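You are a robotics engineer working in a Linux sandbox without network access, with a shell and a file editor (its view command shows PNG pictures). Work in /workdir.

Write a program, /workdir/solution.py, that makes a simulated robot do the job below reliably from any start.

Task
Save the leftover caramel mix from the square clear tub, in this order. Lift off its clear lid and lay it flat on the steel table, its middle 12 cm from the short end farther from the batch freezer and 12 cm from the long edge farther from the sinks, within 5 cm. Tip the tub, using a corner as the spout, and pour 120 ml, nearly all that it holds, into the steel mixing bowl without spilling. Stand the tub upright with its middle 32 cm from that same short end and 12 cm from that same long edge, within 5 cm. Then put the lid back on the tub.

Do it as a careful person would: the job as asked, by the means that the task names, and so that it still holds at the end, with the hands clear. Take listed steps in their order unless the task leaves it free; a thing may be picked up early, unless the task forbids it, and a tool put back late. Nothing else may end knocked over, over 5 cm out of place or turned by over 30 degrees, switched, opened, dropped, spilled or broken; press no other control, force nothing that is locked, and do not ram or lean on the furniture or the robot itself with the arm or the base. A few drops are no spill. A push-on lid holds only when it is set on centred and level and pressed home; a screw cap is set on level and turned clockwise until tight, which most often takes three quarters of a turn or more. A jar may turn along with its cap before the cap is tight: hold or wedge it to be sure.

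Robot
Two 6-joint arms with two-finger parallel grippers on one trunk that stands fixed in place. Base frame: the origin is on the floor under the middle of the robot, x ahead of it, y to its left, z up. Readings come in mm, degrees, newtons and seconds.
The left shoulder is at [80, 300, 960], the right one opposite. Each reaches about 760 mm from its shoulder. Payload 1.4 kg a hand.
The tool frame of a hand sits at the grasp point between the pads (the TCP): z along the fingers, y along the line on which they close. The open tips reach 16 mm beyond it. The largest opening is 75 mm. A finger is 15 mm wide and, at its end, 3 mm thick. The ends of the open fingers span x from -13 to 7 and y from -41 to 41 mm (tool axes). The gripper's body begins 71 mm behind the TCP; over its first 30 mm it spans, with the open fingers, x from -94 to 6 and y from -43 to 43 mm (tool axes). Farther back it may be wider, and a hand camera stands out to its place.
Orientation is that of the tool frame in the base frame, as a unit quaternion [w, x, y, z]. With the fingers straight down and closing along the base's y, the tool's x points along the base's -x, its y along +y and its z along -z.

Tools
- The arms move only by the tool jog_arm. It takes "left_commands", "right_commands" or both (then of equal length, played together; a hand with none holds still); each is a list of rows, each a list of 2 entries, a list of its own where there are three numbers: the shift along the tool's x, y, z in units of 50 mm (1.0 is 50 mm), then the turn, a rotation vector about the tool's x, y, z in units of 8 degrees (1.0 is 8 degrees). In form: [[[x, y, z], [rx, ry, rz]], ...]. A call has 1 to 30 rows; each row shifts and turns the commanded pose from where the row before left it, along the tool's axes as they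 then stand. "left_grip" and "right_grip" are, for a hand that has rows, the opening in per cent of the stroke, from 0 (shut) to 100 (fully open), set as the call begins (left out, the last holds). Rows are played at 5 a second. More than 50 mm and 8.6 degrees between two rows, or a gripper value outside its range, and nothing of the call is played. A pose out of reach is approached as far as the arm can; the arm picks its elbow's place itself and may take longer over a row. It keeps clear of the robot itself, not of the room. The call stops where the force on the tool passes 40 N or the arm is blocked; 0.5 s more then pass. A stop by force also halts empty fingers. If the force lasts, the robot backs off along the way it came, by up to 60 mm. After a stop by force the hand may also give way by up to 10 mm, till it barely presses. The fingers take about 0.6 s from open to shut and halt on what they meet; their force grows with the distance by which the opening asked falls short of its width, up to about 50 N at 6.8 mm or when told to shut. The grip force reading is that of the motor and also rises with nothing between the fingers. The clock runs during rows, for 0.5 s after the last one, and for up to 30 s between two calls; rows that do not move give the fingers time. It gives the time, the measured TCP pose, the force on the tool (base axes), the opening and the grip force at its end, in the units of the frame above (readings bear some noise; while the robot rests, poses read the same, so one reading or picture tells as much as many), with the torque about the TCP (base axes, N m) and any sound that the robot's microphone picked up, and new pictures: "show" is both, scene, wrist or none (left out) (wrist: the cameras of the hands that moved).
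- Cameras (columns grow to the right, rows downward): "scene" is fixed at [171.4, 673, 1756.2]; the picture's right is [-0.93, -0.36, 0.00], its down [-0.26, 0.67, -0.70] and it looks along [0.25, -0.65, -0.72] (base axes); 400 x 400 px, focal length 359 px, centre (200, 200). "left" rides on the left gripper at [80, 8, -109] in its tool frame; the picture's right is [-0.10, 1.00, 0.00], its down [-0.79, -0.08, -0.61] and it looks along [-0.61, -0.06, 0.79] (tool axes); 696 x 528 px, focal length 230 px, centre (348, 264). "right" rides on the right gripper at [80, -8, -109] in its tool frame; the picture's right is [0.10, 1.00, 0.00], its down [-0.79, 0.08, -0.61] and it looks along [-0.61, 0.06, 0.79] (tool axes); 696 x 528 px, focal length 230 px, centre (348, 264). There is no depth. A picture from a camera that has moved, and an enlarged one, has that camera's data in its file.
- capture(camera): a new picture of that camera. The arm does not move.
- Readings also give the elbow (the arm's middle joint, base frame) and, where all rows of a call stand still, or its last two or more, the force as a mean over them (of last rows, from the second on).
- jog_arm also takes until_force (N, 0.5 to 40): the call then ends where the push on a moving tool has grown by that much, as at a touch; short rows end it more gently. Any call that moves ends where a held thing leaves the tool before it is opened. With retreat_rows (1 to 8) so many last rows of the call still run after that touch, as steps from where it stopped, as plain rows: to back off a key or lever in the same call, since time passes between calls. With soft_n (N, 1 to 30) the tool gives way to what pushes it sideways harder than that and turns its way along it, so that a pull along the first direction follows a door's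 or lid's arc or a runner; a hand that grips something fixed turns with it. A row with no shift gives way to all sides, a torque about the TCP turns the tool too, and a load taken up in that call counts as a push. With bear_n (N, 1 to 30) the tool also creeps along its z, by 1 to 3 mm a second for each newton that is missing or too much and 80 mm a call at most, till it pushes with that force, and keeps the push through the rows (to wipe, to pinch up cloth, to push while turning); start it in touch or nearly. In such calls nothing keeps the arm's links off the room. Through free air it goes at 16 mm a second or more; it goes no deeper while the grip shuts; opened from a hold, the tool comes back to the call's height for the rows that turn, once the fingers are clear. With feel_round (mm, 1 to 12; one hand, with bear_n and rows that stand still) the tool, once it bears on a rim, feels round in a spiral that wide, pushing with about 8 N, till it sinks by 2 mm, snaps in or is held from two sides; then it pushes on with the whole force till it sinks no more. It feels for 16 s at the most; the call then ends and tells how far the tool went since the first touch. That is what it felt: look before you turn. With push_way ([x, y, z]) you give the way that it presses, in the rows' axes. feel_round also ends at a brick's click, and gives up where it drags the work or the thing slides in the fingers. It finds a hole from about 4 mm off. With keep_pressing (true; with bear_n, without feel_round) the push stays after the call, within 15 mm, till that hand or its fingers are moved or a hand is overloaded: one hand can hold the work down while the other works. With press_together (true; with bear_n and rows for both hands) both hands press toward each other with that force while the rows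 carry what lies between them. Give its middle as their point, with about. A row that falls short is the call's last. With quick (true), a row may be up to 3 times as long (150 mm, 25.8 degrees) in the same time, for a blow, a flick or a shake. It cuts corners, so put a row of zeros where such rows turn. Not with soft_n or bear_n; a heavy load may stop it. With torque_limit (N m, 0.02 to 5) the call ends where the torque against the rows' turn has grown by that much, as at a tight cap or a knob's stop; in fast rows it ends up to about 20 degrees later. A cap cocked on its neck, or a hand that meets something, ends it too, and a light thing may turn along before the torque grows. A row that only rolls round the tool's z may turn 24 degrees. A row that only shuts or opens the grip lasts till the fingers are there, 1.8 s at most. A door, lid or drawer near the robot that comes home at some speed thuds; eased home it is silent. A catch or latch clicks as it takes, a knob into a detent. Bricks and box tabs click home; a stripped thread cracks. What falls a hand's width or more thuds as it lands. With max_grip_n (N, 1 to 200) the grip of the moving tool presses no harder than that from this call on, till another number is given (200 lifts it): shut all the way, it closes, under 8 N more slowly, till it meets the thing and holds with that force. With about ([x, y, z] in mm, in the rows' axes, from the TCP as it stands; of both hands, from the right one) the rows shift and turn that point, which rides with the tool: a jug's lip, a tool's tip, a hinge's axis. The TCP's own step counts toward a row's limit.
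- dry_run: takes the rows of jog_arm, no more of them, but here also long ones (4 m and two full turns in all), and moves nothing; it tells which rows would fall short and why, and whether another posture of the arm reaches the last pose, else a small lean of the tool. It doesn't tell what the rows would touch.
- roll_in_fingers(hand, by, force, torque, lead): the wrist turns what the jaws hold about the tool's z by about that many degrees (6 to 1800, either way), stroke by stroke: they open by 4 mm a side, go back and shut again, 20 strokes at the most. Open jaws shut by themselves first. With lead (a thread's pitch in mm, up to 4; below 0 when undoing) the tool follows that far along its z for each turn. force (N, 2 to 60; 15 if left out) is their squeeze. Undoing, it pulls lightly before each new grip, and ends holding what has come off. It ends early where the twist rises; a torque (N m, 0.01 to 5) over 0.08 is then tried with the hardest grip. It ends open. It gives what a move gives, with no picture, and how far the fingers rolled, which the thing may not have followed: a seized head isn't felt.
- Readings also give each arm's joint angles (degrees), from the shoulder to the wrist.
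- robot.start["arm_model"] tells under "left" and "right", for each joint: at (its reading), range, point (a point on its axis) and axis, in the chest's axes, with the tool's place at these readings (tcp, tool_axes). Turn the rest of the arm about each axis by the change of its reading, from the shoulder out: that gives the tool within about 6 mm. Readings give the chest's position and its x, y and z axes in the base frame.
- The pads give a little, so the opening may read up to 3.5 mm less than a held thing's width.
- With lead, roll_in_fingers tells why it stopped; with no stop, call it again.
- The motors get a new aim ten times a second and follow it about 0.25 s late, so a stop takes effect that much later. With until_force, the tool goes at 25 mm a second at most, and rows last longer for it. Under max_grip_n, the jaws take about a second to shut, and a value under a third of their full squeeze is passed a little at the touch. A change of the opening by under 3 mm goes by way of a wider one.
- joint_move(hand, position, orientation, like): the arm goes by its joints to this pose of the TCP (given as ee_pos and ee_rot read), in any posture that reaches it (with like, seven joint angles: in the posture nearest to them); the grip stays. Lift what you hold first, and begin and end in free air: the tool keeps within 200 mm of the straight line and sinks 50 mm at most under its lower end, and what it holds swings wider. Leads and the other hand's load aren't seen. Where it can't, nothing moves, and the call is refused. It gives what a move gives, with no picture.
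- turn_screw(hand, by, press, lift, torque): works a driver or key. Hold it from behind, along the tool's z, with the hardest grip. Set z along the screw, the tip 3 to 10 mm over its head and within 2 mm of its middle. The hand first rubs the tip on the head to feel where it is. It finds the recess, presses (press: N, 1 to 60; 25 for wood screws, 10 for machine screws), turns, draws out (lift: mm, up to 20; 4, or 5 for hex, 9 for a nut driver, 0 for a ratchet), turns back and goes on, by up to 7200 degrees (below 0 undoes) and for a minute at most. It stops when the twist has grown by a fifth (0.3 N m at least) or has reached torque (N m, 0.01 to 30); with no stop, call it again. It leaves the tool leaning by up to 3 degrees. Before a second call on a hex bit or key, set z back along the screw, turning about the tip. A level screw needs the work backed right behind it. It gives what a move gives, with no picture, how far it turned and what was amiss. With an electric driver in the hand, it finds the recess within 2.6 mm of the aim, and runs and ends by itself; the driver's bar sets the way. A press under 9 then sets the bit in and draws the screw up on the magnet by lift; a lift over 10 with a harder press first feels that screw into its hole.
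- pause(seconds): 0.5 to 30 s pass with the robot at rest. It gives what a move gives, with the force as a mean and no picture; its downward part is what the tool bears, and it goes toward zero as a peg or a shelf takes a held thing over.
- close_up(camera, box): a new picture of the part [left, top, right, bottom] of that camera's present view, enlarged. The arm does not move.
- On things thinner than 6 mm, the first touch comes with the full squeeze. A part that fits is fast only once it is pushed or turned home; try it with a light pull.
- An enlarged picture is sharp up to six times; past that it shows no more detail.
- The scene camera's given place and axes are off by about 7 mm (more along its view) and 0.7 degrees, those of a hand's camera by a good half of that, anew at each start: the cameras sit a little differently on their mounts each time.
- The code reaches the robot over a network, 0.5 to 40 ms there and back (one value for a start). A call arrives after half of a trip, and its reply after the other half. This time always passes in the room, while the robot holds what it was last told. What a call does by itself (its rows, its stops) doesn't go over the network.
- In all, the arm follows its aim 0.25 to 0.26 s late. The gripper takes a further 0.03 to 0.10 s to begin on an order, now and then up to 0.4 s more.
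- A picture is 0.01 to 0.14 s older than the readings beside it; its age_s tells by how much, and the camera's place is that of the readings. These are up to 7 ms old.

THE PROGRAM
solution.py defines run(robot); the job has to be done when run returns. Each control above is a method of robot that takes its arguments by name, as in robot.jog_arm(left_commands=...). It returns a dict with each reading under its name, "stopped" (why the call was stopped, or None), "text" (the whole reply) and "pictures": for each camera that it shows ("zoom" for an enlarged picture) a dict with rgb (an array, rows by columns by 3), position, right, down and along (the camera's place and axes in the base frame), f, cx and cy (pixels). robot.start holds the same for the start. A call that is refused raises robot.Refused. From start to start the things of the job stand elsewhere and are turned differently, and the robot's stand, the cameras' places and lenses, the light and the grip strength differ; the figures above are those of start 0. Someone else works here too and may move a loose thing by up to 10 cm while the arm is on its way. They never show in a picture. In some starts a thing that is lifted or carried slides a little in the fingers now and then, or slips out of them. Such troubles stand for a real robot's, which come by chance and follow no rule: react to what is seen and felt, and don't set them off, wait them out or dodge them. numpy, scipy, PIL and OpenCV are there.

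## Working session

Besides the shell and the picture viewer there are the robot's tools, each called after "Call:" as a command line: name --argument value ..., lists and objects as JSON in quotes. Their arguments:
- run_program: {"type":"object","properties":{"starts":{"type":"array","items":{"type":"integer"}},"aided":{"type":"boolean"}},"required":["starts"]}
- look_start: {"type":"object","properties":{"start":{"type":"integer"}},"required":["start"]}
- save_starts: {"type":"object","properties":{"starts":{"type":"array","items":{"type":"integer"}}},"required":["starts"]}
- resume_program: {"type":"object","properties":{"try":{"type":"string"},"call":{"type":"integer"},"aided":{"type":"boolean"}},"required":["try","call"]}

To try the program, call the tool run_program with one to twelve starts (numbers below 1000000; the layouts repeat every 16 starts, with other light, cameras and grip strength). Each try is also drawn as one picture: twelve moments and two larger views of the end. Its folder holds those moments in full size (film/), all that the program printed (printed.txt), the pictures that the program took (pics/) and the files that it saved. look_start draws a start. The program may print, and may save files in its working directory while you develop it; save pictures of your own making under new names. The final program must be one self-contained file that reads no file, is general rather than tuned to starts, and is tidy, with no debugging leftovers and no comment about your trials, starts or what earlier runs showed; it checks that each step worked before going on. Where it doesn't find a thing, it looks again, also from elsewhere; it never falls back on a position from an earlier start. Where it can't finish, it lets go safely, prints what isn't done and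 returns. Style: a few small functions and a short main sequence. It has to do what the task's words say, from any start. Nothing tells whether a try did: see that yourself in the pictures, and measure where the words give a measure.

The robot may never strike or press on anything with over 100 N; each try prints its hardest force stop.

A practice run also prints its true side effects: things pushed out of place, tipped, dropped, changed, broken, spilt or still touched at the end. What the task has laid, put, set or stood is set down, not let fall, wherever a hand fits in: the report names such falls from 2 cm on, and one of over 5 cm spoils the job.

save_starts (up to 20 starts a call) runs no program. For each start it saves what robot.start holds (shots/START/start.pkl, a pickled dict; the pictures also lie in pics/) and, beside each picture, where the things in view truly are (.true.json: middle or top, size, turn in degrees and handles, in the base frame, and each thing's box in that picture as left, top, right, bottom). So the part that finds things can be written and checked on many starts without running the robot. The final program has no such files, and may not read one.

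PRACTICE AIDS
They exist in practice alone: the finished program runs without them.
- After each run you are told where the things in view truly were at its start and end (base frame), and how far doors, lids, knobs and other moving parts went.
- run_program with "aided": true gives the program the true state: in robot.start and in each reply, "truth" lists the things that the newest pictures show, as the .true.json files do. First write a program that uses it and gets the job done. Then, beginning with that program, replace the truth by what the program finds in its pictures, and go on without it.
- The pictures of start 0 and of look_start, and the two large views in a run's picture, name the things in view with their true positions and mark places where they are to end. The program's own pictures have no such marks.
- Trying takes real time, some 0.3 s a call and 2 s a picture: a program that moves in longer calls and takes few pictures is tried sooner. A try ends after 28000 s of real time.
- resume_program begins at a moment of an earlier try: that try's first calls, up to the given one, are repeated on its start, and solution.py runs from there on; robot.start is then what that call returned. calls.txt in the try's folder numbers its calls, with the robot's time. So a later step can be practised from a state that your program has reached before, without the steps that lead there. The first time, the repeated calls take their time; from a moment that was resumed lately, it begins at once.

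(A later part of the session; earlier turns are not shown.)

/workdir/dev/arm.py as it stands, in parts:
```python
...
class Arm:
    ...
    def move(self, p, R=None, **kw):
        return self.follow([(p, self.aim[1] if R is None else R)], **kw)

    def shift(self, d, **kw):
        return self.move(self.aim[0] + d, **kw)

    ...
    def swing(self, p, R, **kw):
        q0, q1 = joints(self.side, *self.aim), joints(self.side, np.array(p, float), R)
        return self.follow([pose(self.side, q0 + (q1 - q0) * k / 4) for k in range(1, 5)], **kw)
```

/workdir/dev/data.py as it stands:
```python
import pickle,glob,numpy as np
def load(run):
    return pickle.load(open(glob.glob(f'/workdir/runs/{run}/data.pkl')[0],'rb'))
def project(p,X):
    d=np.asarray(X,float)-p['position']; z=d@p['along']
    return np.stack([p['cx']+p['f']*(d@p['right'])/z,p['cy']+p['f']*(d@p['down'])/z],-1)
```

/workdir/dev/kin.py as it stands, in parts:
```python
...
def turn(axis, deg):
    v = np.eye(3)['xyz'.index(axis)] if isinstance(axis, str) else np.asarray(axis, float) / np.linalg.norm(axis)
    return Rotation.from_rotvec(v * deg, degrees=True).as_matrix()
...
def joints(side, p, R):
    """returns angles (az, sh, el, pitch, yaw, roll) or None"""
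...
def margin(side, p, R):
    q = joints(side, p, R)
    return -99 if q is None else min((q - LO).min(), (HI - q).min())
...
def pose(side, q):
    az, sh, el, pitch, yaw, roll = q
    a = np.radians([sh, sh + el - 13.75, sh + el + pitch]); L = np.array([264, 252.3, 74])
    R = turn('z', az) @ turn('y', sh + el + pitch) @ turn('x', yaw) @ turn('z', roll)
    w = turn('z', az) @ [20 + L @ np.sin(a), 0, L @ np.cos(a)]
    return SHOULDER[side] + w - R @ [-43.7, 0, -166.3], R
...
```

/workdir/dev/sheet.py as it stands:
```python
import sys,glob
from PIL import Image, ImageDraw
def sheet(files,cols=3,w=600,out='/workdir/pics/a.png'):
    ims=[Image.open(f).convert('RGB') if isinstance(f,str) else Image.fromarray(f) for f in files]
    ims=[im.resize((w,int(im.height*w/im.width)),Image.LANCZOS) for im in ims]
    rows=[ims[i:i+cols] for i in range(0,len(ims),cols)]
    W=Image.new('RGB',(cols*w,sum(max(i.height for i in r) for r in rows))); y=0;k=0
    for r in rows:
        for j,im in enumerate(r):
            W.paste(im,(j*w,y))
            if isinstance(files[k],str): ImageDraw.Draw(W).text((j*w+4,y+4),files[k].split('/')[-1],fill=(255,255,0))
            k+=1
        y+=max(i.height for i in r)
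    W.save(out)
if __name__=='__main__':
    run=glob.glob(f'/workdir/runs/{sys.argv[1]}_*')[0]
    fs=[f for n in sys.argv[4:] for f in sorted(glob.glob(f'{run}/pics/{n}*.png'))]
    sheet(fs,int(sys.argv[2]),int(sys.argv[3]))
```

View /workdir/pics/a.png

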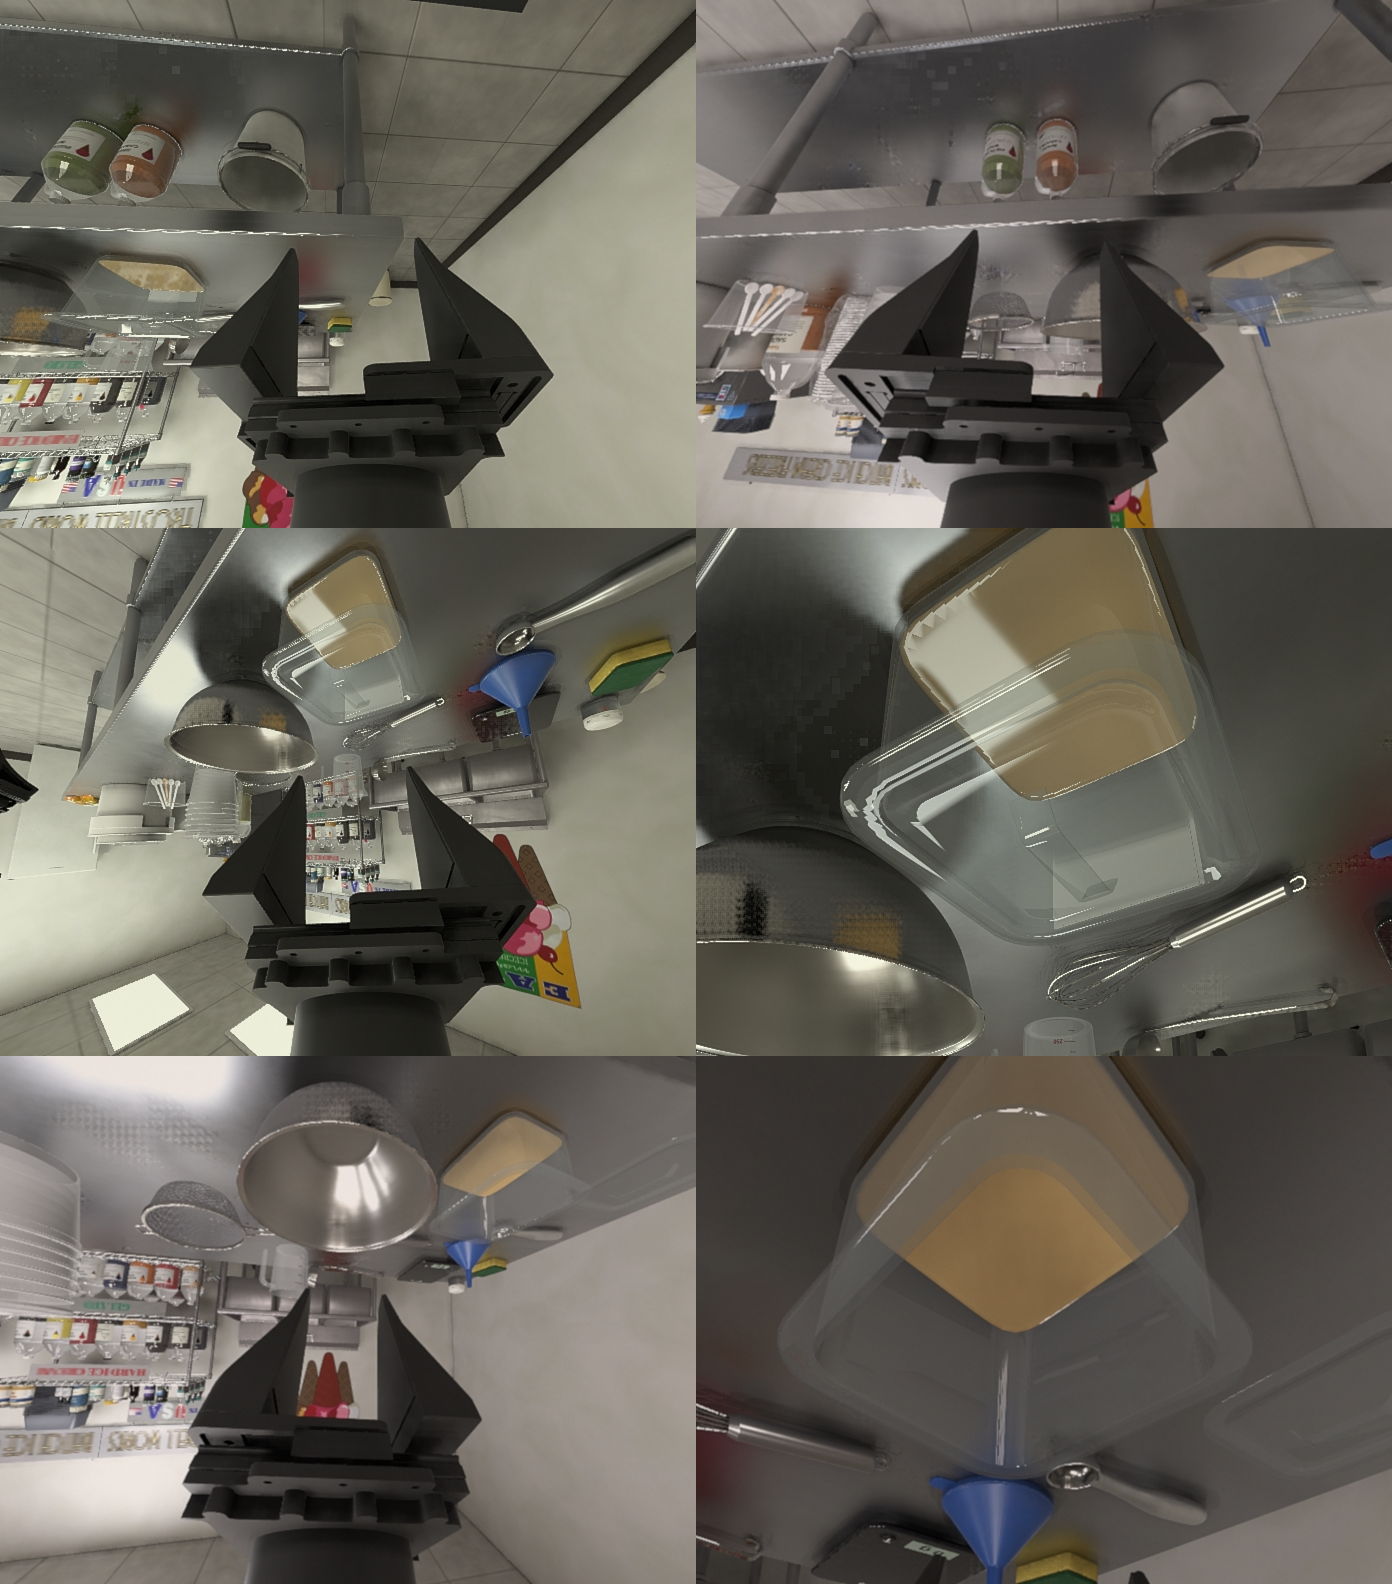

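View /workdir/pics/b.png

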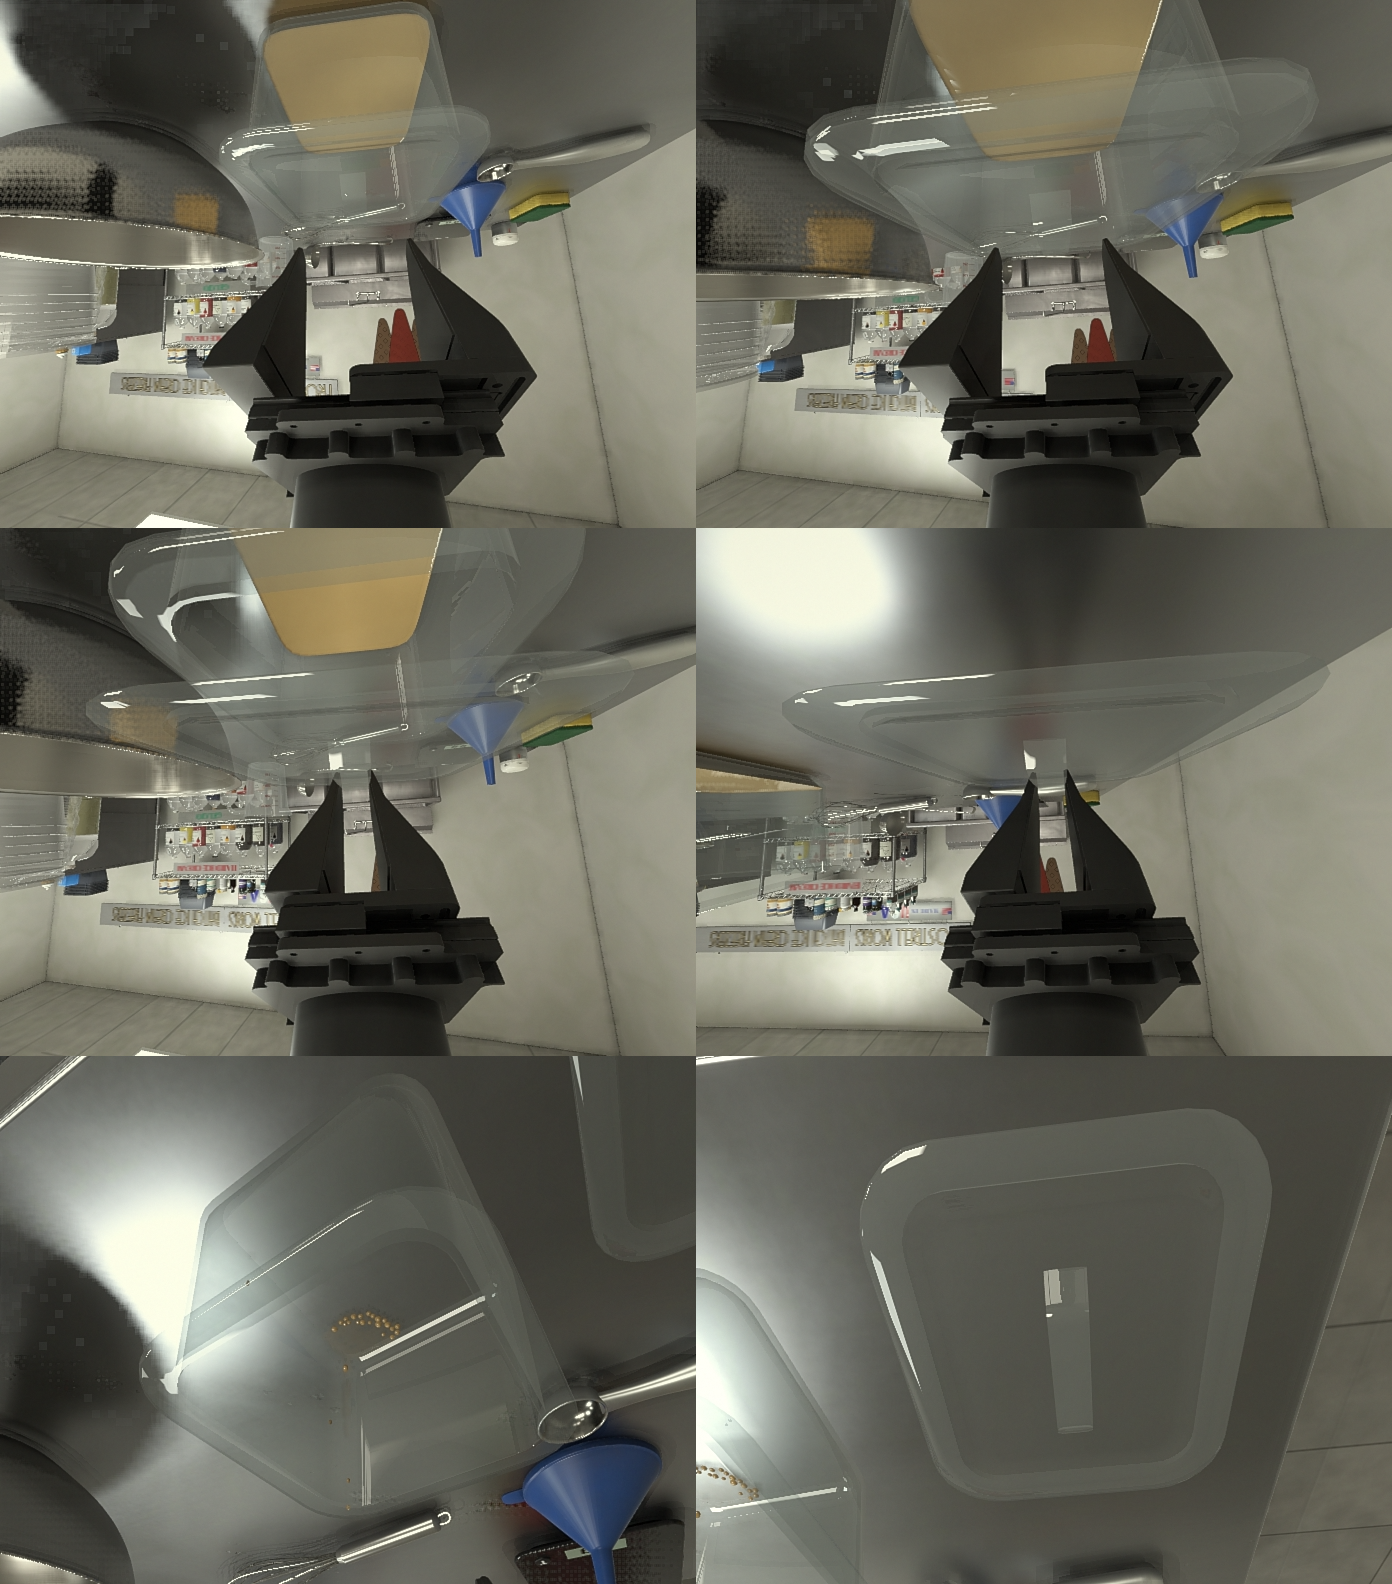

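```bash
cd /workdir/dev; cat > man.py <<'E'
import numpy as np, cv2
from scipy.spatial.transform import Rotation
from scipy.optimize import minimize
def axes(p): return np.array([p['right'],p['down'],p['along']],float).T
def segments(p):
    g=cv2.cvtColor(p['rgb'],cv2.COLOR_RGB2GRAY)
    s=cv2.createLineSegmentDetector(cv2.LSD_REFINE_STD,0.8,0.6,1.0).detect(g)[0].reshape(-1,4)+0.5
    L=np.hypot(*(s[:,:2]-s[:,2:]).T); m=(s[:,:2]+s[:,2:])/2
    hand=(m[:,1]>225)&(abs(m[:,0]-348)<215)&(g[m[:,1].astype(int).clip(0,527),m[:,0].astype(int).clip(0,695)]<70)
    k=(L>18)&~hand
    return s[k],L[k]
def level(p,ret=False):
    s,L=segments(p); A=axes(p)
    ray=lambda u: np.c_[(u-[p['cx'],p['cy']])/p['f'],np.ones(len(u))]@A.T
    a,b=ray(s[:,:2]),ray(s[:,2:]); a/=np.linalg.norm(a,axis=1)[:,None]; b/=np.linalg.norm(b,axis=1)[:,None]
    n=np.cross(a,b); n/=np.linalg.norm(n,axis=1)[:,None]
    def score(w,sig):
        R=Rotation.from_rotvec(np.atleast_2d(w),degrees=True).as_matrix()
        e=np.abs(np.einsum('kij,nj->kni',R,n)).min(2)
        sg=np.hypot(np.radians(sig),0.35/L)
        return (np.minimum(L,150)/(1+(e/sg)**2)).sum(1)
    g=np.arange(-9,9.1,1.5); W=np.stack(np.meshgrid(g,g,g),-1).reshape(-1,3)
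    w=W[score(W,1.0).argmax()]
    for sig in (0.7,0.25):
        w=minimize(lambda w:-score(w,sig)[0],w,method='Nelder-Mead',options=dict(xatol=0.01,fatol=0.1,initial_simplex=w+np.r_[np.zeros((1,3)),np.eye(3)*0.7])).x
    return w,score(w,0.25)[0],L.sum()
if __name__=='__main__':
    import sys,time
    from data import *
    from kin import *
    for d in load(sys.argv[1]):
        if d['tag'].endswith('_h'):
            t=time.time(); w,sc,tot=level(d['pic']); p=d['pic']
            side=min(d['arms'],key=lambda s:np.linalg.norm(d['arms'][s][0]-p['position'])); P,R,_=d['arms'][side]
            print(f"{d['tag']:14s}",side[0],'world',w,'tool',R.T@w,int(sc),int(tot),'q',joints(side,P,R).round(0),round(time.time()-t,2))
E
python man.py 009_start0; python man.py 009_start5
```

```text
parkL_h        l world [-1.4 -1.1 -0.1] tool [ 1.5 -0.8 -0.5] 4813 9294 q [ 10. -35. 124.  66.  -0.  -0.] 0.11
parkR_h        r world [ 1.7 -4.  -0.7] tool [-1.8 -3.7  1.7] 4357 9641 q [-10. -35. 124.  66.   0.  -1.] 0.08
lid0view_h     l world [-0.6  0.3 -0.3] tool [ 0.7 -0.1 -0.1] 3924 10796 q [-32.  12.  59.  68.   0.   0.] 0.1
lid0near_h     l world [-0.6  0.4  8.3] tool [-5.4  0.3 -6.3] 2610 9727 q [-40.  22.  68.  49. -22. -23.] 0.08
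lid0over_h     l world [-0.9  0.3  7.6] tool [-4.6  0.3 -6.2] 2975 9562 q [-37.  35.  58.  48. -20. -21.] 0.08
lid0grip_h     l world [-2.4  2.7  5. ] tool [-1.8  2.3 -5.5] 2861 9528 q [-37.  31.  67.  38. -20. -21.] 0.08
lid0lift_h     l world [-1.8 -0.7  7.4] tool [-4.  -1.  -6.4] 2850 10508 q [-37.  34.  52.  52. -20. -21.] 0.09
lidTcarry_h    l world [-1.1 -0.1 -0.2] tool [ 0.9 -0.1 -0.6] 4135 9260 q [ 0.  7. 90. 39. -0. -0.] 0.07
lidThover_h    l world [-1.4  0.1  0.5] tool [ 0.6  0.1 -1.4] 3119 7519 q [ -0.   9. 116.  10.   0.   0.] 0.06
lidTdown_h     l world [-1.4 -0.1  0.3] tool [ 0.8 -0.1 -1.2] 3182 6811 q [ -0.  11. 119.   5.   0.   0.] 0.06
bowlview_h     r world [ 2.4 -3.5 -0.7] tool [-1.  -3.8  1.8] 2508 8647 q [ 7. -8. 71. 76. -0. -0.] 0.08
tub1view_h     r world [ 3.2 -1.5 -0.4] tool [-1.3 -3.   1.4] 2552 7981 q [34. 27. 37. 80. -0.  0.] 0.07
tub1near_h     r world [ 3.5 -1.9  0.1] tool [-2.3 -1.4  2.9] 3085 8256 q [41. 19. 73. 48. 36. 35.] 0.07
tub1over_h     r world [ 2.9 -1.9  0.8] tool [-2.6 -1.4  1.9] 2210 7889 q [36. 26. 73. 38. 33. 30.] 0.07
tub1in_h       r world [ 3.3 -1.9  0.3] tool [-2.4 -1.4  2.6] 1781 6563 q [36. 24. 87. 26. 33. 30.] 0.06
tub1grip_h     r world [ 3.4 -2.3  0.3] tool [-2.5 -1.8  2.7] 1732 6464 q [36. 24. 87. 26. 33. 30.] 0.06
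tub1lift_h     r world [ 3.  -1.9  0.3] tool [-2.2 -1.5  2.4] 2943 8564 q [36. 27. 60. 50. 33. 30.] 0.07
pour40_h       r world [ 2.3 -2.6 -0.3] tool [-3.2 -0.7  1.4] 2299 9699 q [ 9. 16. 58. 73.  2. 52.] 0.08
pour50_h       r world [ 0.9 -6.3 -0.3] tool [-5.2 -3.6 -0.8] 1979 9561 q [  4.  14.  64.  69. -12.  53.] 0.09
pour62_h       r world [ 1.7 -2.5 -0.3] tool [-3.  -0.5  0.1] 1995 7983 q [ -1.  14.  70.  64. -25.  56.] 0.07
pour74_h       r world [ 1.3 -3.8 -0.3] tool [-3.7 -0.8 -1.4] 2026 7572 q [ -6.  15.  77.  60. -38.  57.] 0.07
pour86_h       r world [ 1.6 -2.8 -0.2] tool [-2.9  0.3 -1.2] 2384 7319 q [-10.  18.  77.  60. -49.  59.] 0.06
pour96_h       r world [ 1.4 -2.8 -0.2] tool [-2.6  0.5 -1.6] 2999 7925 q [-13.  21.  79.  59. -59.  60.] 0.06
poured_h       r world [ 1.8 -2.7 -0.2] tool [-2.8  0.8 -1.4] 3005 8466 q [-13.  21.  79.  59. -59.  60.] 0.07
tub2hover_h    r world [ 3.  -0.7  0.7] tool [-2.3 -1.   1.8] 1930 6369 q [42. 36. 66. 34. 28. 25.] 0.05
tub2down_h     r world [ 3.2 -1.7  0.3] tool [-2.  -1.9  2.3] 2469 6292 q [42. 34. 74. 21. 28. 25.] 0.06
tub2free_h     r world [ 3.5 -1.8  0. ] tool [-2.  -2.1  2.7] 2740 7973 q [42. 34. 59. 37. 28. 25.] 0.07
tub2viewR_h    r world [ 3.1 -1.1 -0. ] tool [-1.1 -2.9  1. ] 2569 8917 q [43. 30. 38. 71.  1.  0.] 0.07
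tub2viewL_h    l world [-1.  0. -0.] tool [ 0.8 -0.3 -0.5] 4012 10342 q [-22.   8.  64.  72.   0.  -0.] 0.09
lid2view_h     l world [-1.2 -0.5 -0.1] tool [ 1.1 -0.5 -0.5] 4896 10439 q [-0. 13. 62. 79. -0. -0.] 0.08
lid2near_h     l world [-1.1 -0.3 -0.4] tool [ 1.1 -0.3 -0.4] 3636 7035 q [  0.  -2. 122.  17.   0.  -0.] 0.06
lid2over_h     l world [-0.9 -0.2 -0. ] tool [ 0.7 -0.2 -0.7] 3154 6610 q [ -0.   9. 114.  11.  -0.   0.] 0.06
lid2grip_h     l world [-1.1 -0.4 -0.5] tool [ 1.1 -0.4 -0.4] 3525 7102 q [  0.  11. 120.   2.   0.   0.] 0.06
lid2lift_h     l world [-1.1 -0.5 -0.9] tool [ 1.4 -0.5 -0.1] 3020 6635 q [  0.   7. 113.  16.   0.  -0.] 0.06
lid2up_h       l world [-1.1 -0.7 -0.9] tool [ 1.4 -0.7 -0.1] 3854 9454 q [ 0.  6. 90. 39.  0.  0.] 0.08
lidFcarry_h    l world [ 0.4 -1.8 -4.1] tool [ 2.8 -1.8  3. ] 2944 8894 q [-28.  22.  68.  49. -23. -25.] 0.08
lidFhover_h    l world [ 0.2  2.4 -4.2] tool [2.6 2.3 3.3] 2850 9109 q [-28.  23.  74.  45. -23. -26.] 0.07
lidFdown_h     l world [-0.7 -0.6 -6.8] tool [ 5.5 -0.4  4.1] 3071 8105 q [-28.  21.  81.  36. -24. -25.] 0.07
jiggled_h      l world [ 0.2  0.7 -4.1] tool [2.8 0.8 3. ] 3463 9406 q [-28.  21.  82.  34. -24. -25.] 0.08
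endview_h      l world [-0.8  0.1 -0.3] tool [ 0.8 -0.2 -0.2] 3935 10150 q [-23.  14.  53.  78.  -1.  -1.] 0.09
parkL_h        l world [ 2.1 -1.1 -0.8] tool [-1.4 -1.5  1.5] 4444 9329 q [ 10. -35. 125.  65.   0.   0.] 0.1
parkR_h        r world [ 1.3 -1.2 -1.2] tool [-0.8 -1.   1.7] 4626 10308 q [-11. -35. 125.  65.  -0.  -1.] 0.09
lid0view_h     l world [ 1.3 -1.8 -0. ] tool [-1.4 -1.   1.3] 3031 10461 q [-27.  17.  52.  69.  -0.  -1.] 0.1
lid0near_h     l world [ 2.  -2.2 -2.5] tool [ 0.5 -2.4  3. ] 2586 8314 q [-36.  29.  60.  52. -28. -29.] 0.08
lid0over_h     l world [ 2.  -0.3 -2.7] tool [ 0.5 -0.5  3.3] 3035 8797 q [-32.  41.  48.  51. -25. -26.] 0.08
lid0grip_h     l world [ 1.7 -1.7 -2. ] tool [ 0.5 -1.7  2.5] 2628 8645 q [-32.  36.  61.  41. -26. -26.] 0.08
lid0lift_h     l world [ 1.9 -2.5 -3. ] tool [ 1.  -2.6  3.3] 2884 9167 q [-32.  41.  42.  56. -25. -26.] 0.08
lidTcarry_h    l world [ 1.8 -1.1  0.2] tool [-1.4 -1.2  1.1] 3423 8699 q [  0.  -5. 102.  37.  -1.  -0.] 0.07
lidThover_h    l world [ 1.1 -0.1  2. ] tool [-2.2 -0.1 -0.5] 2662 7249 q [ -0.  -3. 130.   6.   0.  -0.] 0.06
lidTdown_h     l world [ 1.8 -1.1  0.1] tool [-1.3 -1.1  1.3] 4412 10017 q [ -0.  -1. 134.  -1.  -0.   0.] 0.06
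bowlview_h     r world [ 1.6 -1.2 -0.8] tool [-0.4 -1.4  1.6] 3934 9472 q [  8. -34.  92.  76.  -0.   1.] 0.08
tub1view_h     r world [ 1.4 -0.1 -1. ] tool [-0.1 -0.9  1.5] 2507 7546 q [36. 16. 64. 54.  0.  0.] 0.06
tub1near_h     r world [ 1.   0.2 -0.1] tool [-0.4  0.2  0.9] 2974 8878 q [38. 22. 76. 25. 29. 18.] 0.07
tub1over_h     r world [ 1.4  0.2 -0.2] tool [-0.6  0.1  1.3] 3007 8432 q [34. 33. 67. 24. 26. 16.] 0.07
tub1in_h       r world [ 3.1 -0.7 -1.5] tool [-0.2 -0.9  3.4] 3094 9569 q [35. 33. 80. 10. 26. 16.] 0.07
tub1grip_h     r world [ 1.5 -1.  -0.2] tool [-0.5 -1.1  1.3] 3220 9215 q [35. 33. 80.  9. 26. 17.] 0.07
tub1lift_h     r world [ 1.3 -0.6 -0.3] tool [-0.4 -0.7  1.2] 3536 10023 q [35. 33. 56. 33. 27. 16.] 0.08
pour40_h       r world [ 0.8 -0.1 -0.7] tool [-0.2  0.   1.1] 3474 11992 q [ 14. -11.  89.  64.   9.  56.] 0.1
pour50_h       r world [ 1.1  0.  -0.8] tool [-0.4  0.2  1.3] 3561 11064 q [  7. -11.  91.  63.  -3.  57.] 0.1
pour62_h       r world [ 1.1  0.2 -0.9] tool [-0.3  0.2  1.4] 3801 10855 q [ -1. -11.  96.  59. -18.  57.] 0.09
pour74_h       r world [ 1.   0.2 -0.8] tool [-0.5  0.1  1.2] 4352 11490 q [ -7. -10. 101.  55. -31.  59.] 0.09
pour86_h       r world [ 1.   0.1 -0.8] tool [-0.7  0.1  1. ] 4275 10702 q [-13.  -6. 102.  56. -44.  59.] 0.09
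pour96_h       r world [ 1.1  0.2 -0.7] tool [-0.7  0.3  1.1] 4164 10570 q [-17.  -2. 102.  58. -53.  58.] 0.08
poured_h       r world [ 1.   0.3 -0.7] tool [-0.7  0.3  1. ] 4100 10571 q [-17.  -2. 102.  58. -53.  58.] 0.08
tub2hover_h    r world [ 1.  -0.2 -0.2] tool [-0.4 -0.   1. ] 2999 9360 q [53. 27. 79. 35. 50. 43.] 0.07
tub2down_h     r world [ 1.3 -0.6 -0.2] tool [-0.5 -0.4  1.3] 2862 8824 q [53. 27. 87. 24. 50. 44.] 0.07
tub2free_h     r world [ 1.2 -0.4 -0.2] tool [-0.4 -0.2  1.2] 3856 9157 q [53. 26. 73. 37. 51. 45.] 0.07
tub2viewR_h    r world [ 1.2  0.1 -0.6] tool [-0.3 -0.7  1.1] 2893 9610 q [46. 17. 57. 65.  1.  1.] 0.08
tub2viewL_h    l world [ 1.2 -1.9 -0.2] tool [-1.5 -1.2  1.2] 4477 11107 q [-26.   8.  59.  81.   0.  -0.] 0.09
lid2view_h     l world [ 1.9 -1.3 -0.7] tool [-1.4 -1.2  1.5] 4712 9570 q [-1.  3. 73. 79. -0. -0.] 0.08
lid2near_h     l world [ 2. -1. -0.] tool [-1.4 -1.   1.4] 3554 7808 q [  0. -15. 132.  18.   0.   0.] 0.06
lid2over_h     l world [ 2.  -1.   0.2] tool [-1.6 -1.   1.2] 2818 7260 q [  0.  -1. 125.  10.   0.  -0.] 0.06
lid2grip_h     l world [ 1.8 -1.3  0.1] tool [-1.3 -1.3  1.2] 3499 7352 q [ -0.   2. 130.   1.  -0.  -0.] 0.06
lid2lift_h     l world [ 1.9 -1.2  0.1] tool [-1.4 -1.2  1.3] 2997 7173 q [  0.  -3. 124.  14.  -0.  -0.] 0.06
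lid2up_h       l world [ 2.  -0.8  0.2] tool [-1.5 -0.8  1.2] 3615 8613 q [ -0.  -5. 100.  39.  -0.   0.] 0.08
lidFcarry_h    l world [ 1.5 -1.7  9.5] tool [-8.  -1.4 -5.3] 2541 9532 q [-30.   9.  86.  41. -14. -14.] 0.08
lidFhover_h    l world [ 1.  -1.2  8.4] tool [-6.7 -1.  -5.2] 2522 9315 q [-30.  10.  92.  36. -15. -16.] 0.08
lidFdown_h     l world [ 1.2 -1.3  7.5] tool [-6.4 -1.1 -4.2] 2744 9148 q [-30.   9.  98.  28. -15. -15.] 0.07
jiggled_h      l world [-1.9  0.5  3.9] tool [-1.5  0.2 -4.1] 2743 9275 q [-30.   9.  99.  26. -15. -15.] 0.08
endview_h      l world [ 1.3 -2.  -0.2] tool [-1.5 -1.2  1.4] 3824 10549 q [-27.   3.  64.  76.  -1.  -1.] 0.09
```

```bash
cd /workdir/dev; cat > geo.py <<'E'
import pickle
def project(p,X):
    d=np.asarray(X,float)-p['position']; z=d@p['along']
    return np.stack([p['cx']+p['f']*(d@p['right'])/z,p['cy']+p['f']*(d@p['down'])/z],-1)
def zoom(robot,cam,pic,X,half):
    u=project(pic,X); h=pic['f']*half/((np.array(X)-pic['position'])@pic['along'])
    H,W=pic['rgb'].shape[:2]; h=min(h,H/2); hw=h*W/H
    u=np.clip(u,[hw,h],[W-hw,H-h])
    return robot.close_up(camera=cam,box=[int(u[0]-hw),int(u[1]-h),int(u[0]+hw),int(u[1]+h)])
PARK={'left':pose('left',[10,-35,125,65,0,0]),'right':pose('right',[-10,-35,125,65,0,0])}
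def run(robot):
    L,A=Arm(robot,'left'),Arm(robot,'right'); D=[]
    def look(arm,tag,Xs):
        r=robot.capture(camera=arm.side); p=r['pictures'][arm.side]; D.append(dict(tag=tag,pic=p,truth=r['truth']))
        for i,(X,h) in enumerate(Xs):
            r=zoom(robot,arm.side,p,X,h); D.append(dict(tag=f'{tag}_z{i}',pic=r['pictures']['zoom'],truth=r['truth']))
    def at(arm,cam,az,lean):
        R=hand(az,lean); p=np.array(cam,float)-R@[80,0,-109]; print(p,margin(arm.side,p,R)); arm.move(p,R); arm.move(p,R)
    try:
        A.shift([-60,-60,30]); A.swing(*PARK['right'])
        at(L,[260,300,990],0,80); at(L,[260,300,902],0,85); look(L,'lidside',[([496,300,900],80),([430,230,900],45)])
        at(L,[260,300,990],0,80);at(L,[260,50,990],-9,85);  look(L,'rimside',[([514,12,950],90),([514,-70,980],45)])
        at(L,[260,50,902],-9,85); look(L,'botside',[([514,12,940],90),([514,12,900],55)])
        at(L,[260,50,1000],-9,85); L.swing(*PARK['left'])
        at(A,[514,-240,1150],70,60); look(A,'fromright',[([514,12,940],140)])
    except Trouble as e: print(e)
    pickle.dump(D,open('data.pkl','wb'))
E
cat kin.py arm.py geo.py > ../solution.py; sed -n 44,48p ../runs/009_start0/calls.txt | cut -c1-150
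```

```text
44 37.5 s close_up
45 37.5 s close_up
46 39.7 s jog_arm
47 39.7 s capture
48 40.7 s jog_arm
```

Call:
resume_program --try "runs/009_start0" --call 46 --aided true

```text
start 0: the program ran to its end; ended at 62 s after 24 calls; force stops 0; side effects: none; picture: runs/013_start0/film.png
truly, at the start (base frame, mm): pan lid middle [514.0, 12.0, 996.0], turned -8.0 degrees; prep table front edge top [504.0, -135.0, 890.0], turned -90.0 degrees; clear tub middle [514.0, 12.0, 940.0], turned -9.0 degrees; steel mixing bowl middle [530.0, -240.0, 952.0], turned -90.0 degrees; ice cream scoop middle [675.0, 260.0, 903.0], turned -86.0 degrees
truly, at the end (base frame, mm): pan lid middle [496.0, 300.0, 899.0], turned 0.0 degrees; prep table front edge top [504.0, -135.0, 890.0], turned -90.0 degrees; clear tub middle [514.0, 11.0, 940.0], turned -8.0 degrees; steel mixing bowl middle [530.0, -240.0, 952.0], turned -90.0 degrees
[ 381.2  300.  1049.9] 24.10929691266429
[375.6 300.  972.2] 2.8321715314991422
[ 381.2  300.  1049.9] 24.10929691266429
[ 374.1   31.9 1060.2] 39.681883690447115
[374.1  31.9 972.2] 29.199923062766175
[ 374.1   31.9 1070.2] 39.681883690447115
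[ 560.  -113.7 1164.8] -99
the right hand cannot reach [ 560. -114. 1165.]
```

```bash
cd /workdir/dev; python -c "
from data import *
from sheet import sheet
D={d['tag']:d for d in load('013_start0')}
sheet([D[t]['pic']['rgb'] for t in D if '_z' in t],2,696,'/workdir/pics/a.png')
for t in D: print(t,D[t]['pic']['position'],D[t]['pic']['f'])
"
```

```text
lidside [261.1 307.9 902.6] 229.5
lidside_z0 [261.2 307.9 902.6] 646.6
lidside_z1 [261.2 307.9 902.6] 849.5
rimside [262.3  53.6 994.4] 229.5
rimside_z0 [262.3  53.6 994.4] 556.5
rimside_z1 [262.4  53.6 994.4] 1288.9
botside [260.2  59.6 900.2] 229.5
botside_z0 [260.2  59.6 900.2] 700.3
botside_z1 [260.2  59.6 900.2] 1044.4
```

View /workdir/pics/a.png

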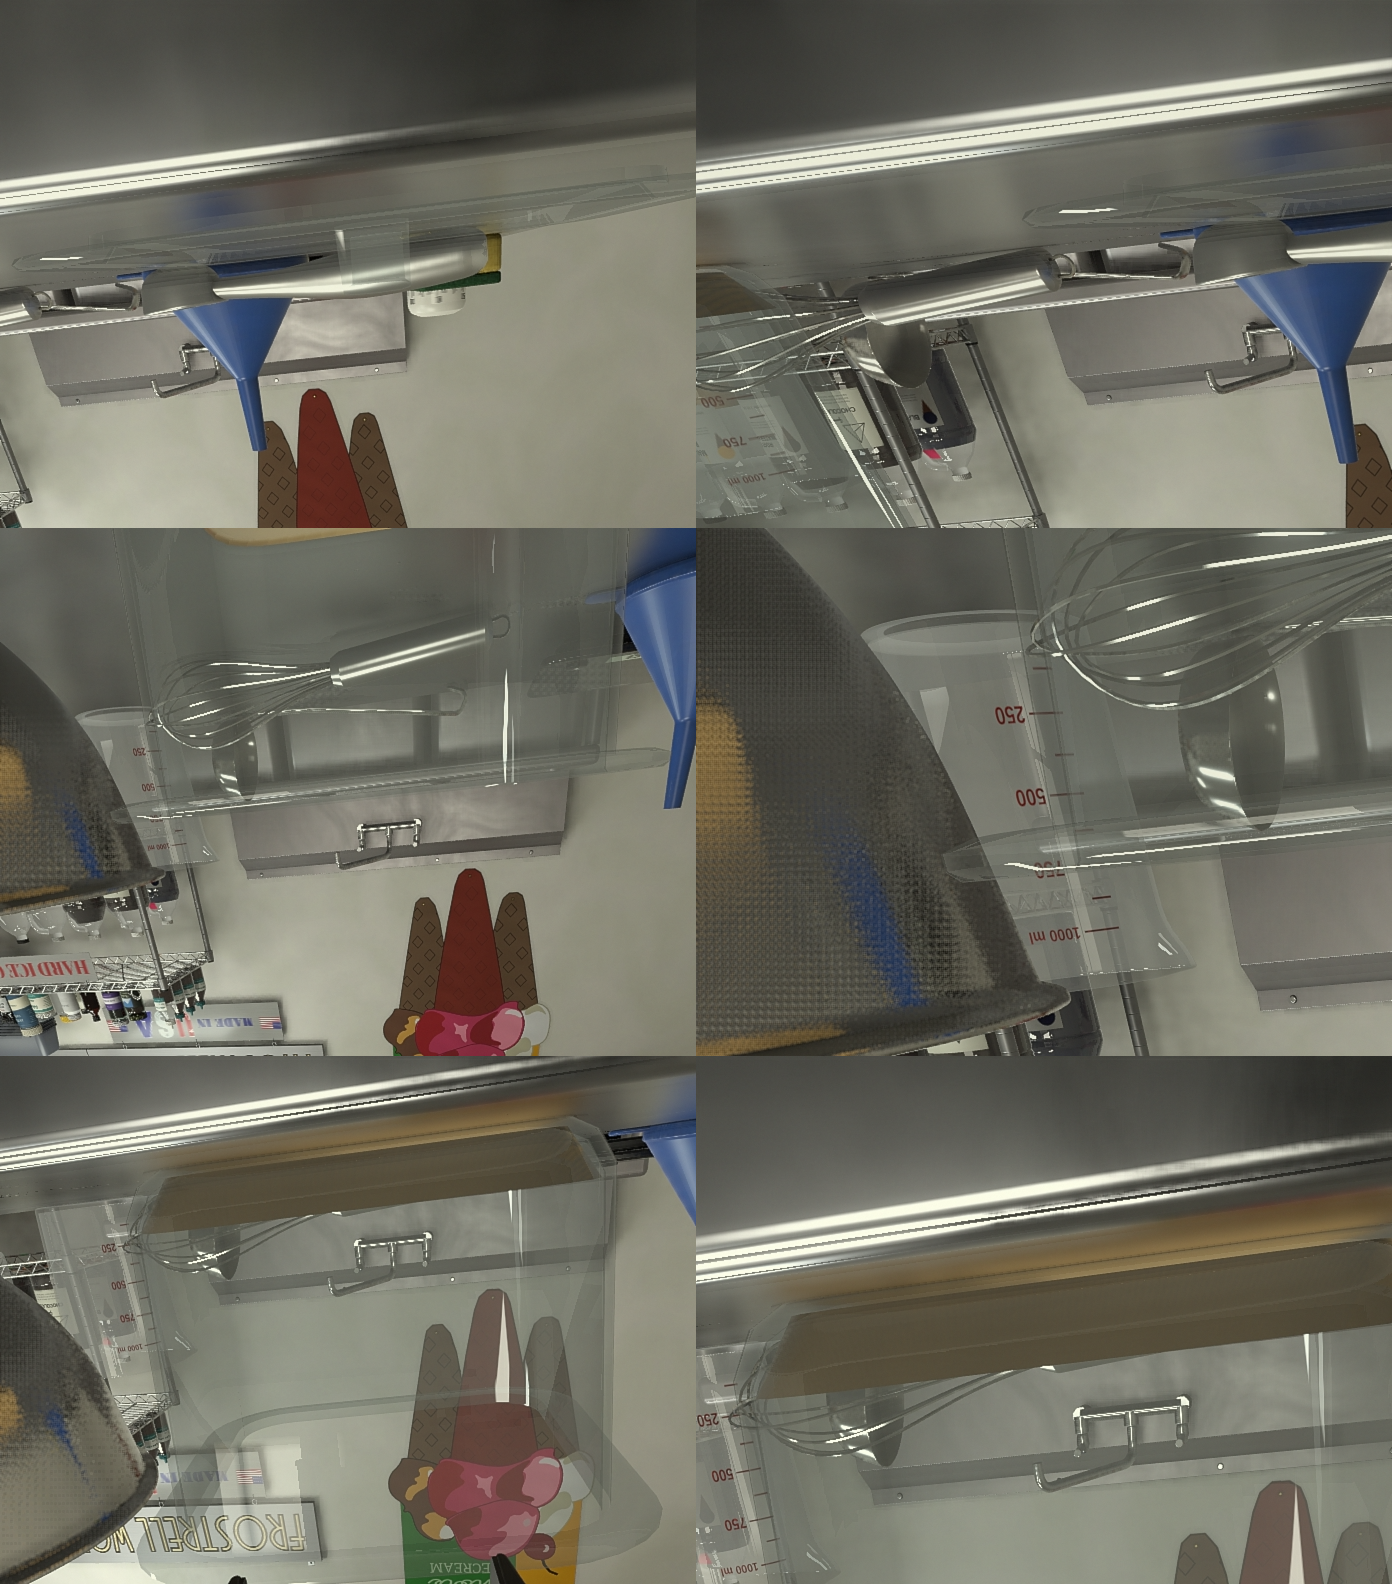

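```bash
cd /workdir/dev; cat > rect.py <<'E'
from data import *
from man import *
from kin import turn
from sheet import sheet
def fixed(p,w):
    R=Rotation.from_rotvec(w,degrees=True).as_matrix(); q=dict(p)
    for k in('right','down','along'): q[k]=R@np.array(p[k],float)
    return q
def rectify(p,o,a,b,ra,rb,s=4,grid=10,gain=None):
    u,v=np.meshgrid(np.arange(ra[0],ra[1],1/s),np.arange(rb[1],rb[0],-1/s))
    X=np.array(o,float)+u[...,None]*a+v[...,None]*b
    m=(project(p,X)-0.5).astype(np.float32); im=cv2.remap(p['rgb'],m[...,0],m[...,1],cv2.INTER_CUBIC)
    if gain:
        f=im.astype(np.float32); im=np.clip(128+gain*(f-cv2.GaussianBlur(f,(0,0),6*s)),0,255).astype(np.uint8)
    im=im.copy()
    for x in range(int(np.ceil(ra[0]/grid))*grid,ra[1],grid):
        for y in range(int(np.ceil(rb[0]/grid))*grid,rb[1],grid):
            cv2.circle(im,(int((x-ra[0])*s),int((rb[1]-y)*s)),2 if x%50==0 and y%50==0 else 1,(255,0,0) if x and y else (0,255,0),-1)
    return im
if __name__=='__main__':
    D={d['tag']:d for d in load('013_start0')}
    T=turn('z',-8); c=np.array([514,11,890.]); Z=np.array([0,0,1.])
    w=level(D['botside']['pic'])[0]; print(w); w2=level(D['rimside']['pic'])[0]; print(w2)
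    w=w2=np.array([-0.9,0,-0.2])
    p=fixed(D['botside_z0']['pic'],w); q=fixed(D['rimside_z0']['pic'],w2)
    sheet([rectify(p,c+T@[-68,0,0],T[:,1],Z,(-100,100),(-15,45),7),rectify(p,c+T@[-70,0,0],T[:,1],Z,(-100,100),(-15,115),7,gain=4),rectify(q,c+T@[-70,0,0],T[:,1],Z,(-100,100),(75,125),7,gain=4)],1,1400)
E
python rect.py
```

```text
[-0.1 -0.3 -1.1]
[-0.1 -0.4 -1. ]
```

View /workdir/pics/a.png

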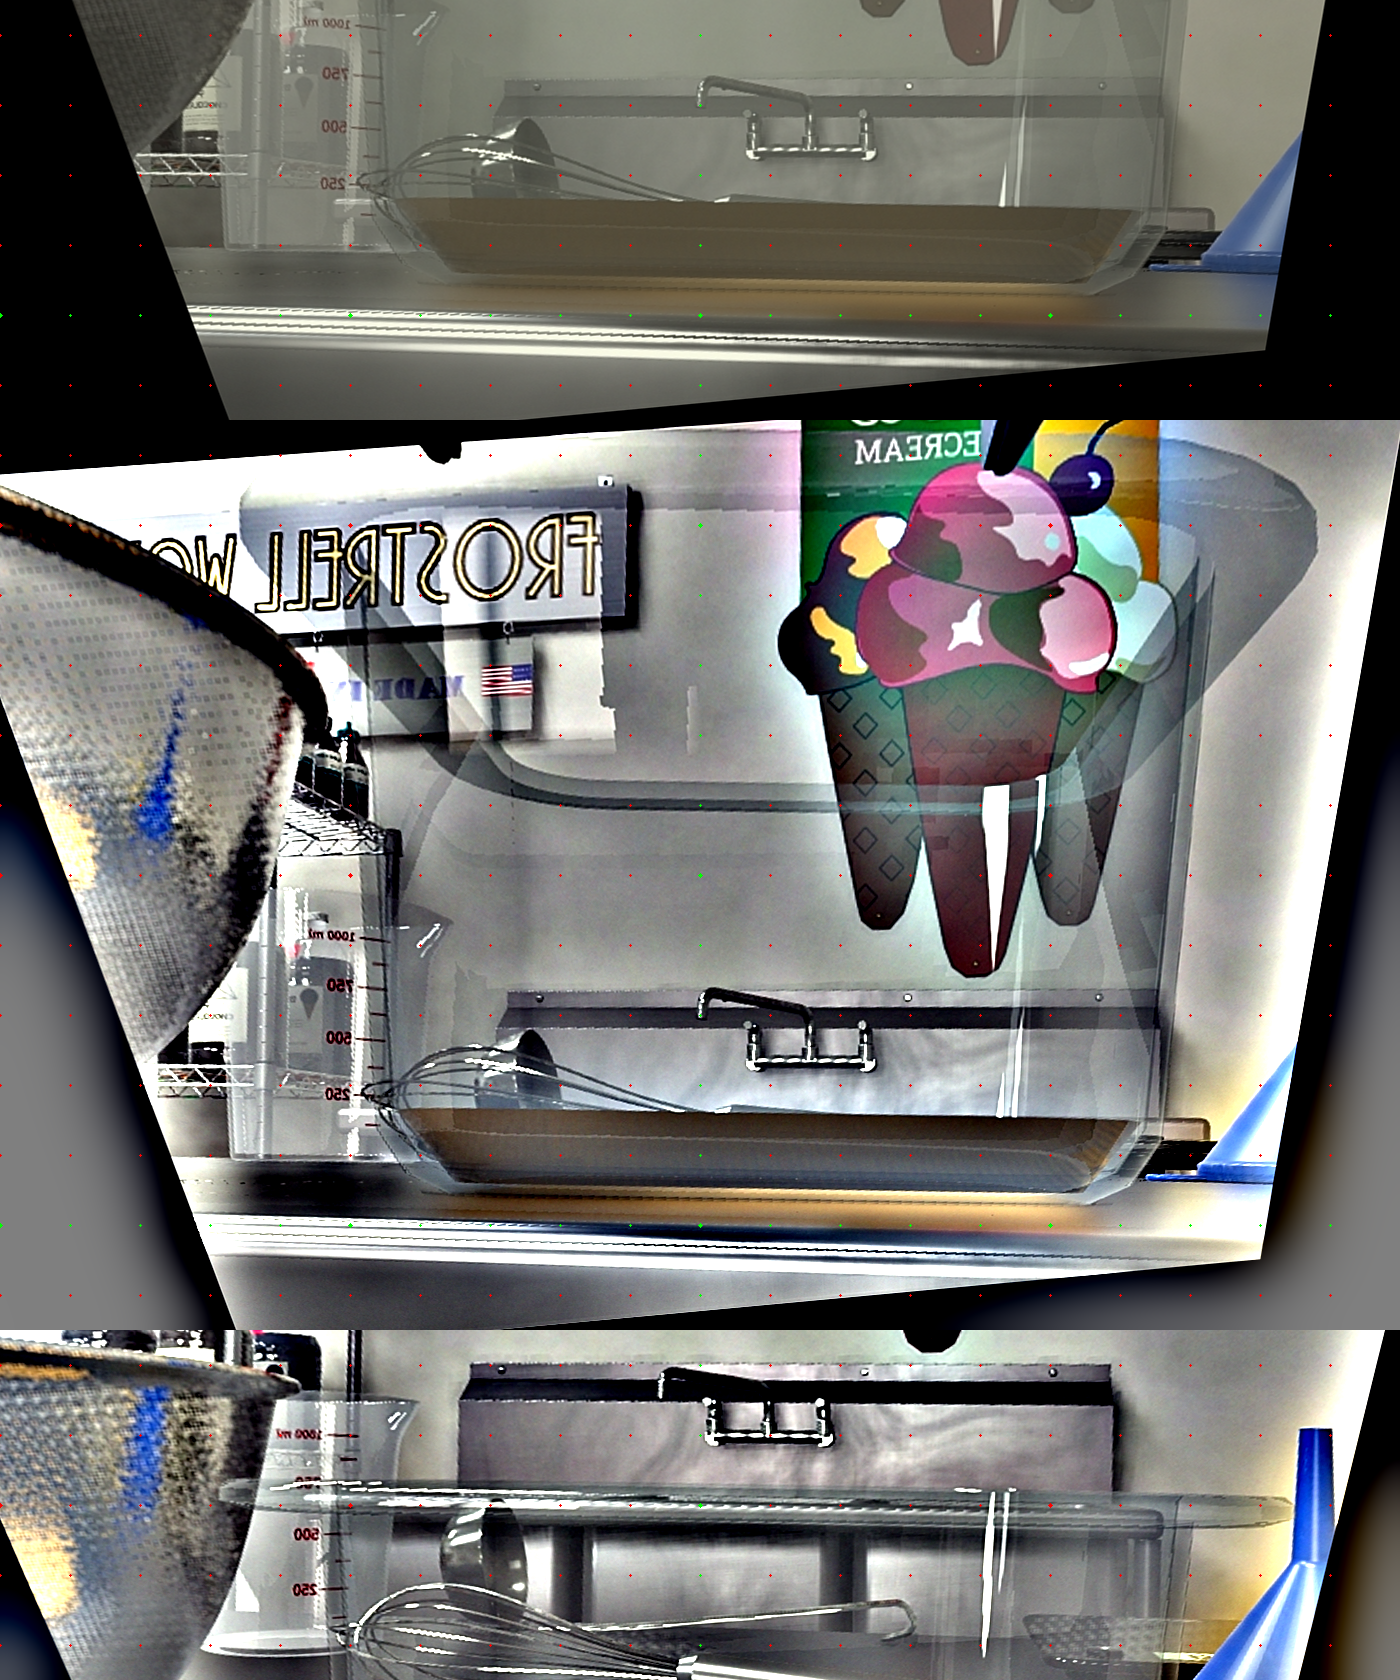

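```bash
cd /workdir/dev; cat > r2.py <<'E'
from rect import *
D={d['tag']:d for d in load('009_start0')}
def top(tag,name,z,gain=None,R=(-100,100)):
    d=D[tag]; w=level(D[tag[:-1]]['pic'])[0]; t=d['truth'][name]; T=turn('z',t['yaw'])
    return rectify(fixed(d['pic'],w),[*t['centre'][:2],z],T[:,0],T[:,1],R,R,3.5,gain=gain)
sheet([top('tub1view_hz','clear tub',903),top('tub1view_hz','clear tub',989,8),top('lid2view_hz','pan lid',895,8),top('tub2viewL_hz','clear tub',989,8),top('lid0view_hz','clear tub',903),top('lid0view_hz','clear tub',992,8)],2,700)
E
python r2.py
```

```text
(no output)
```

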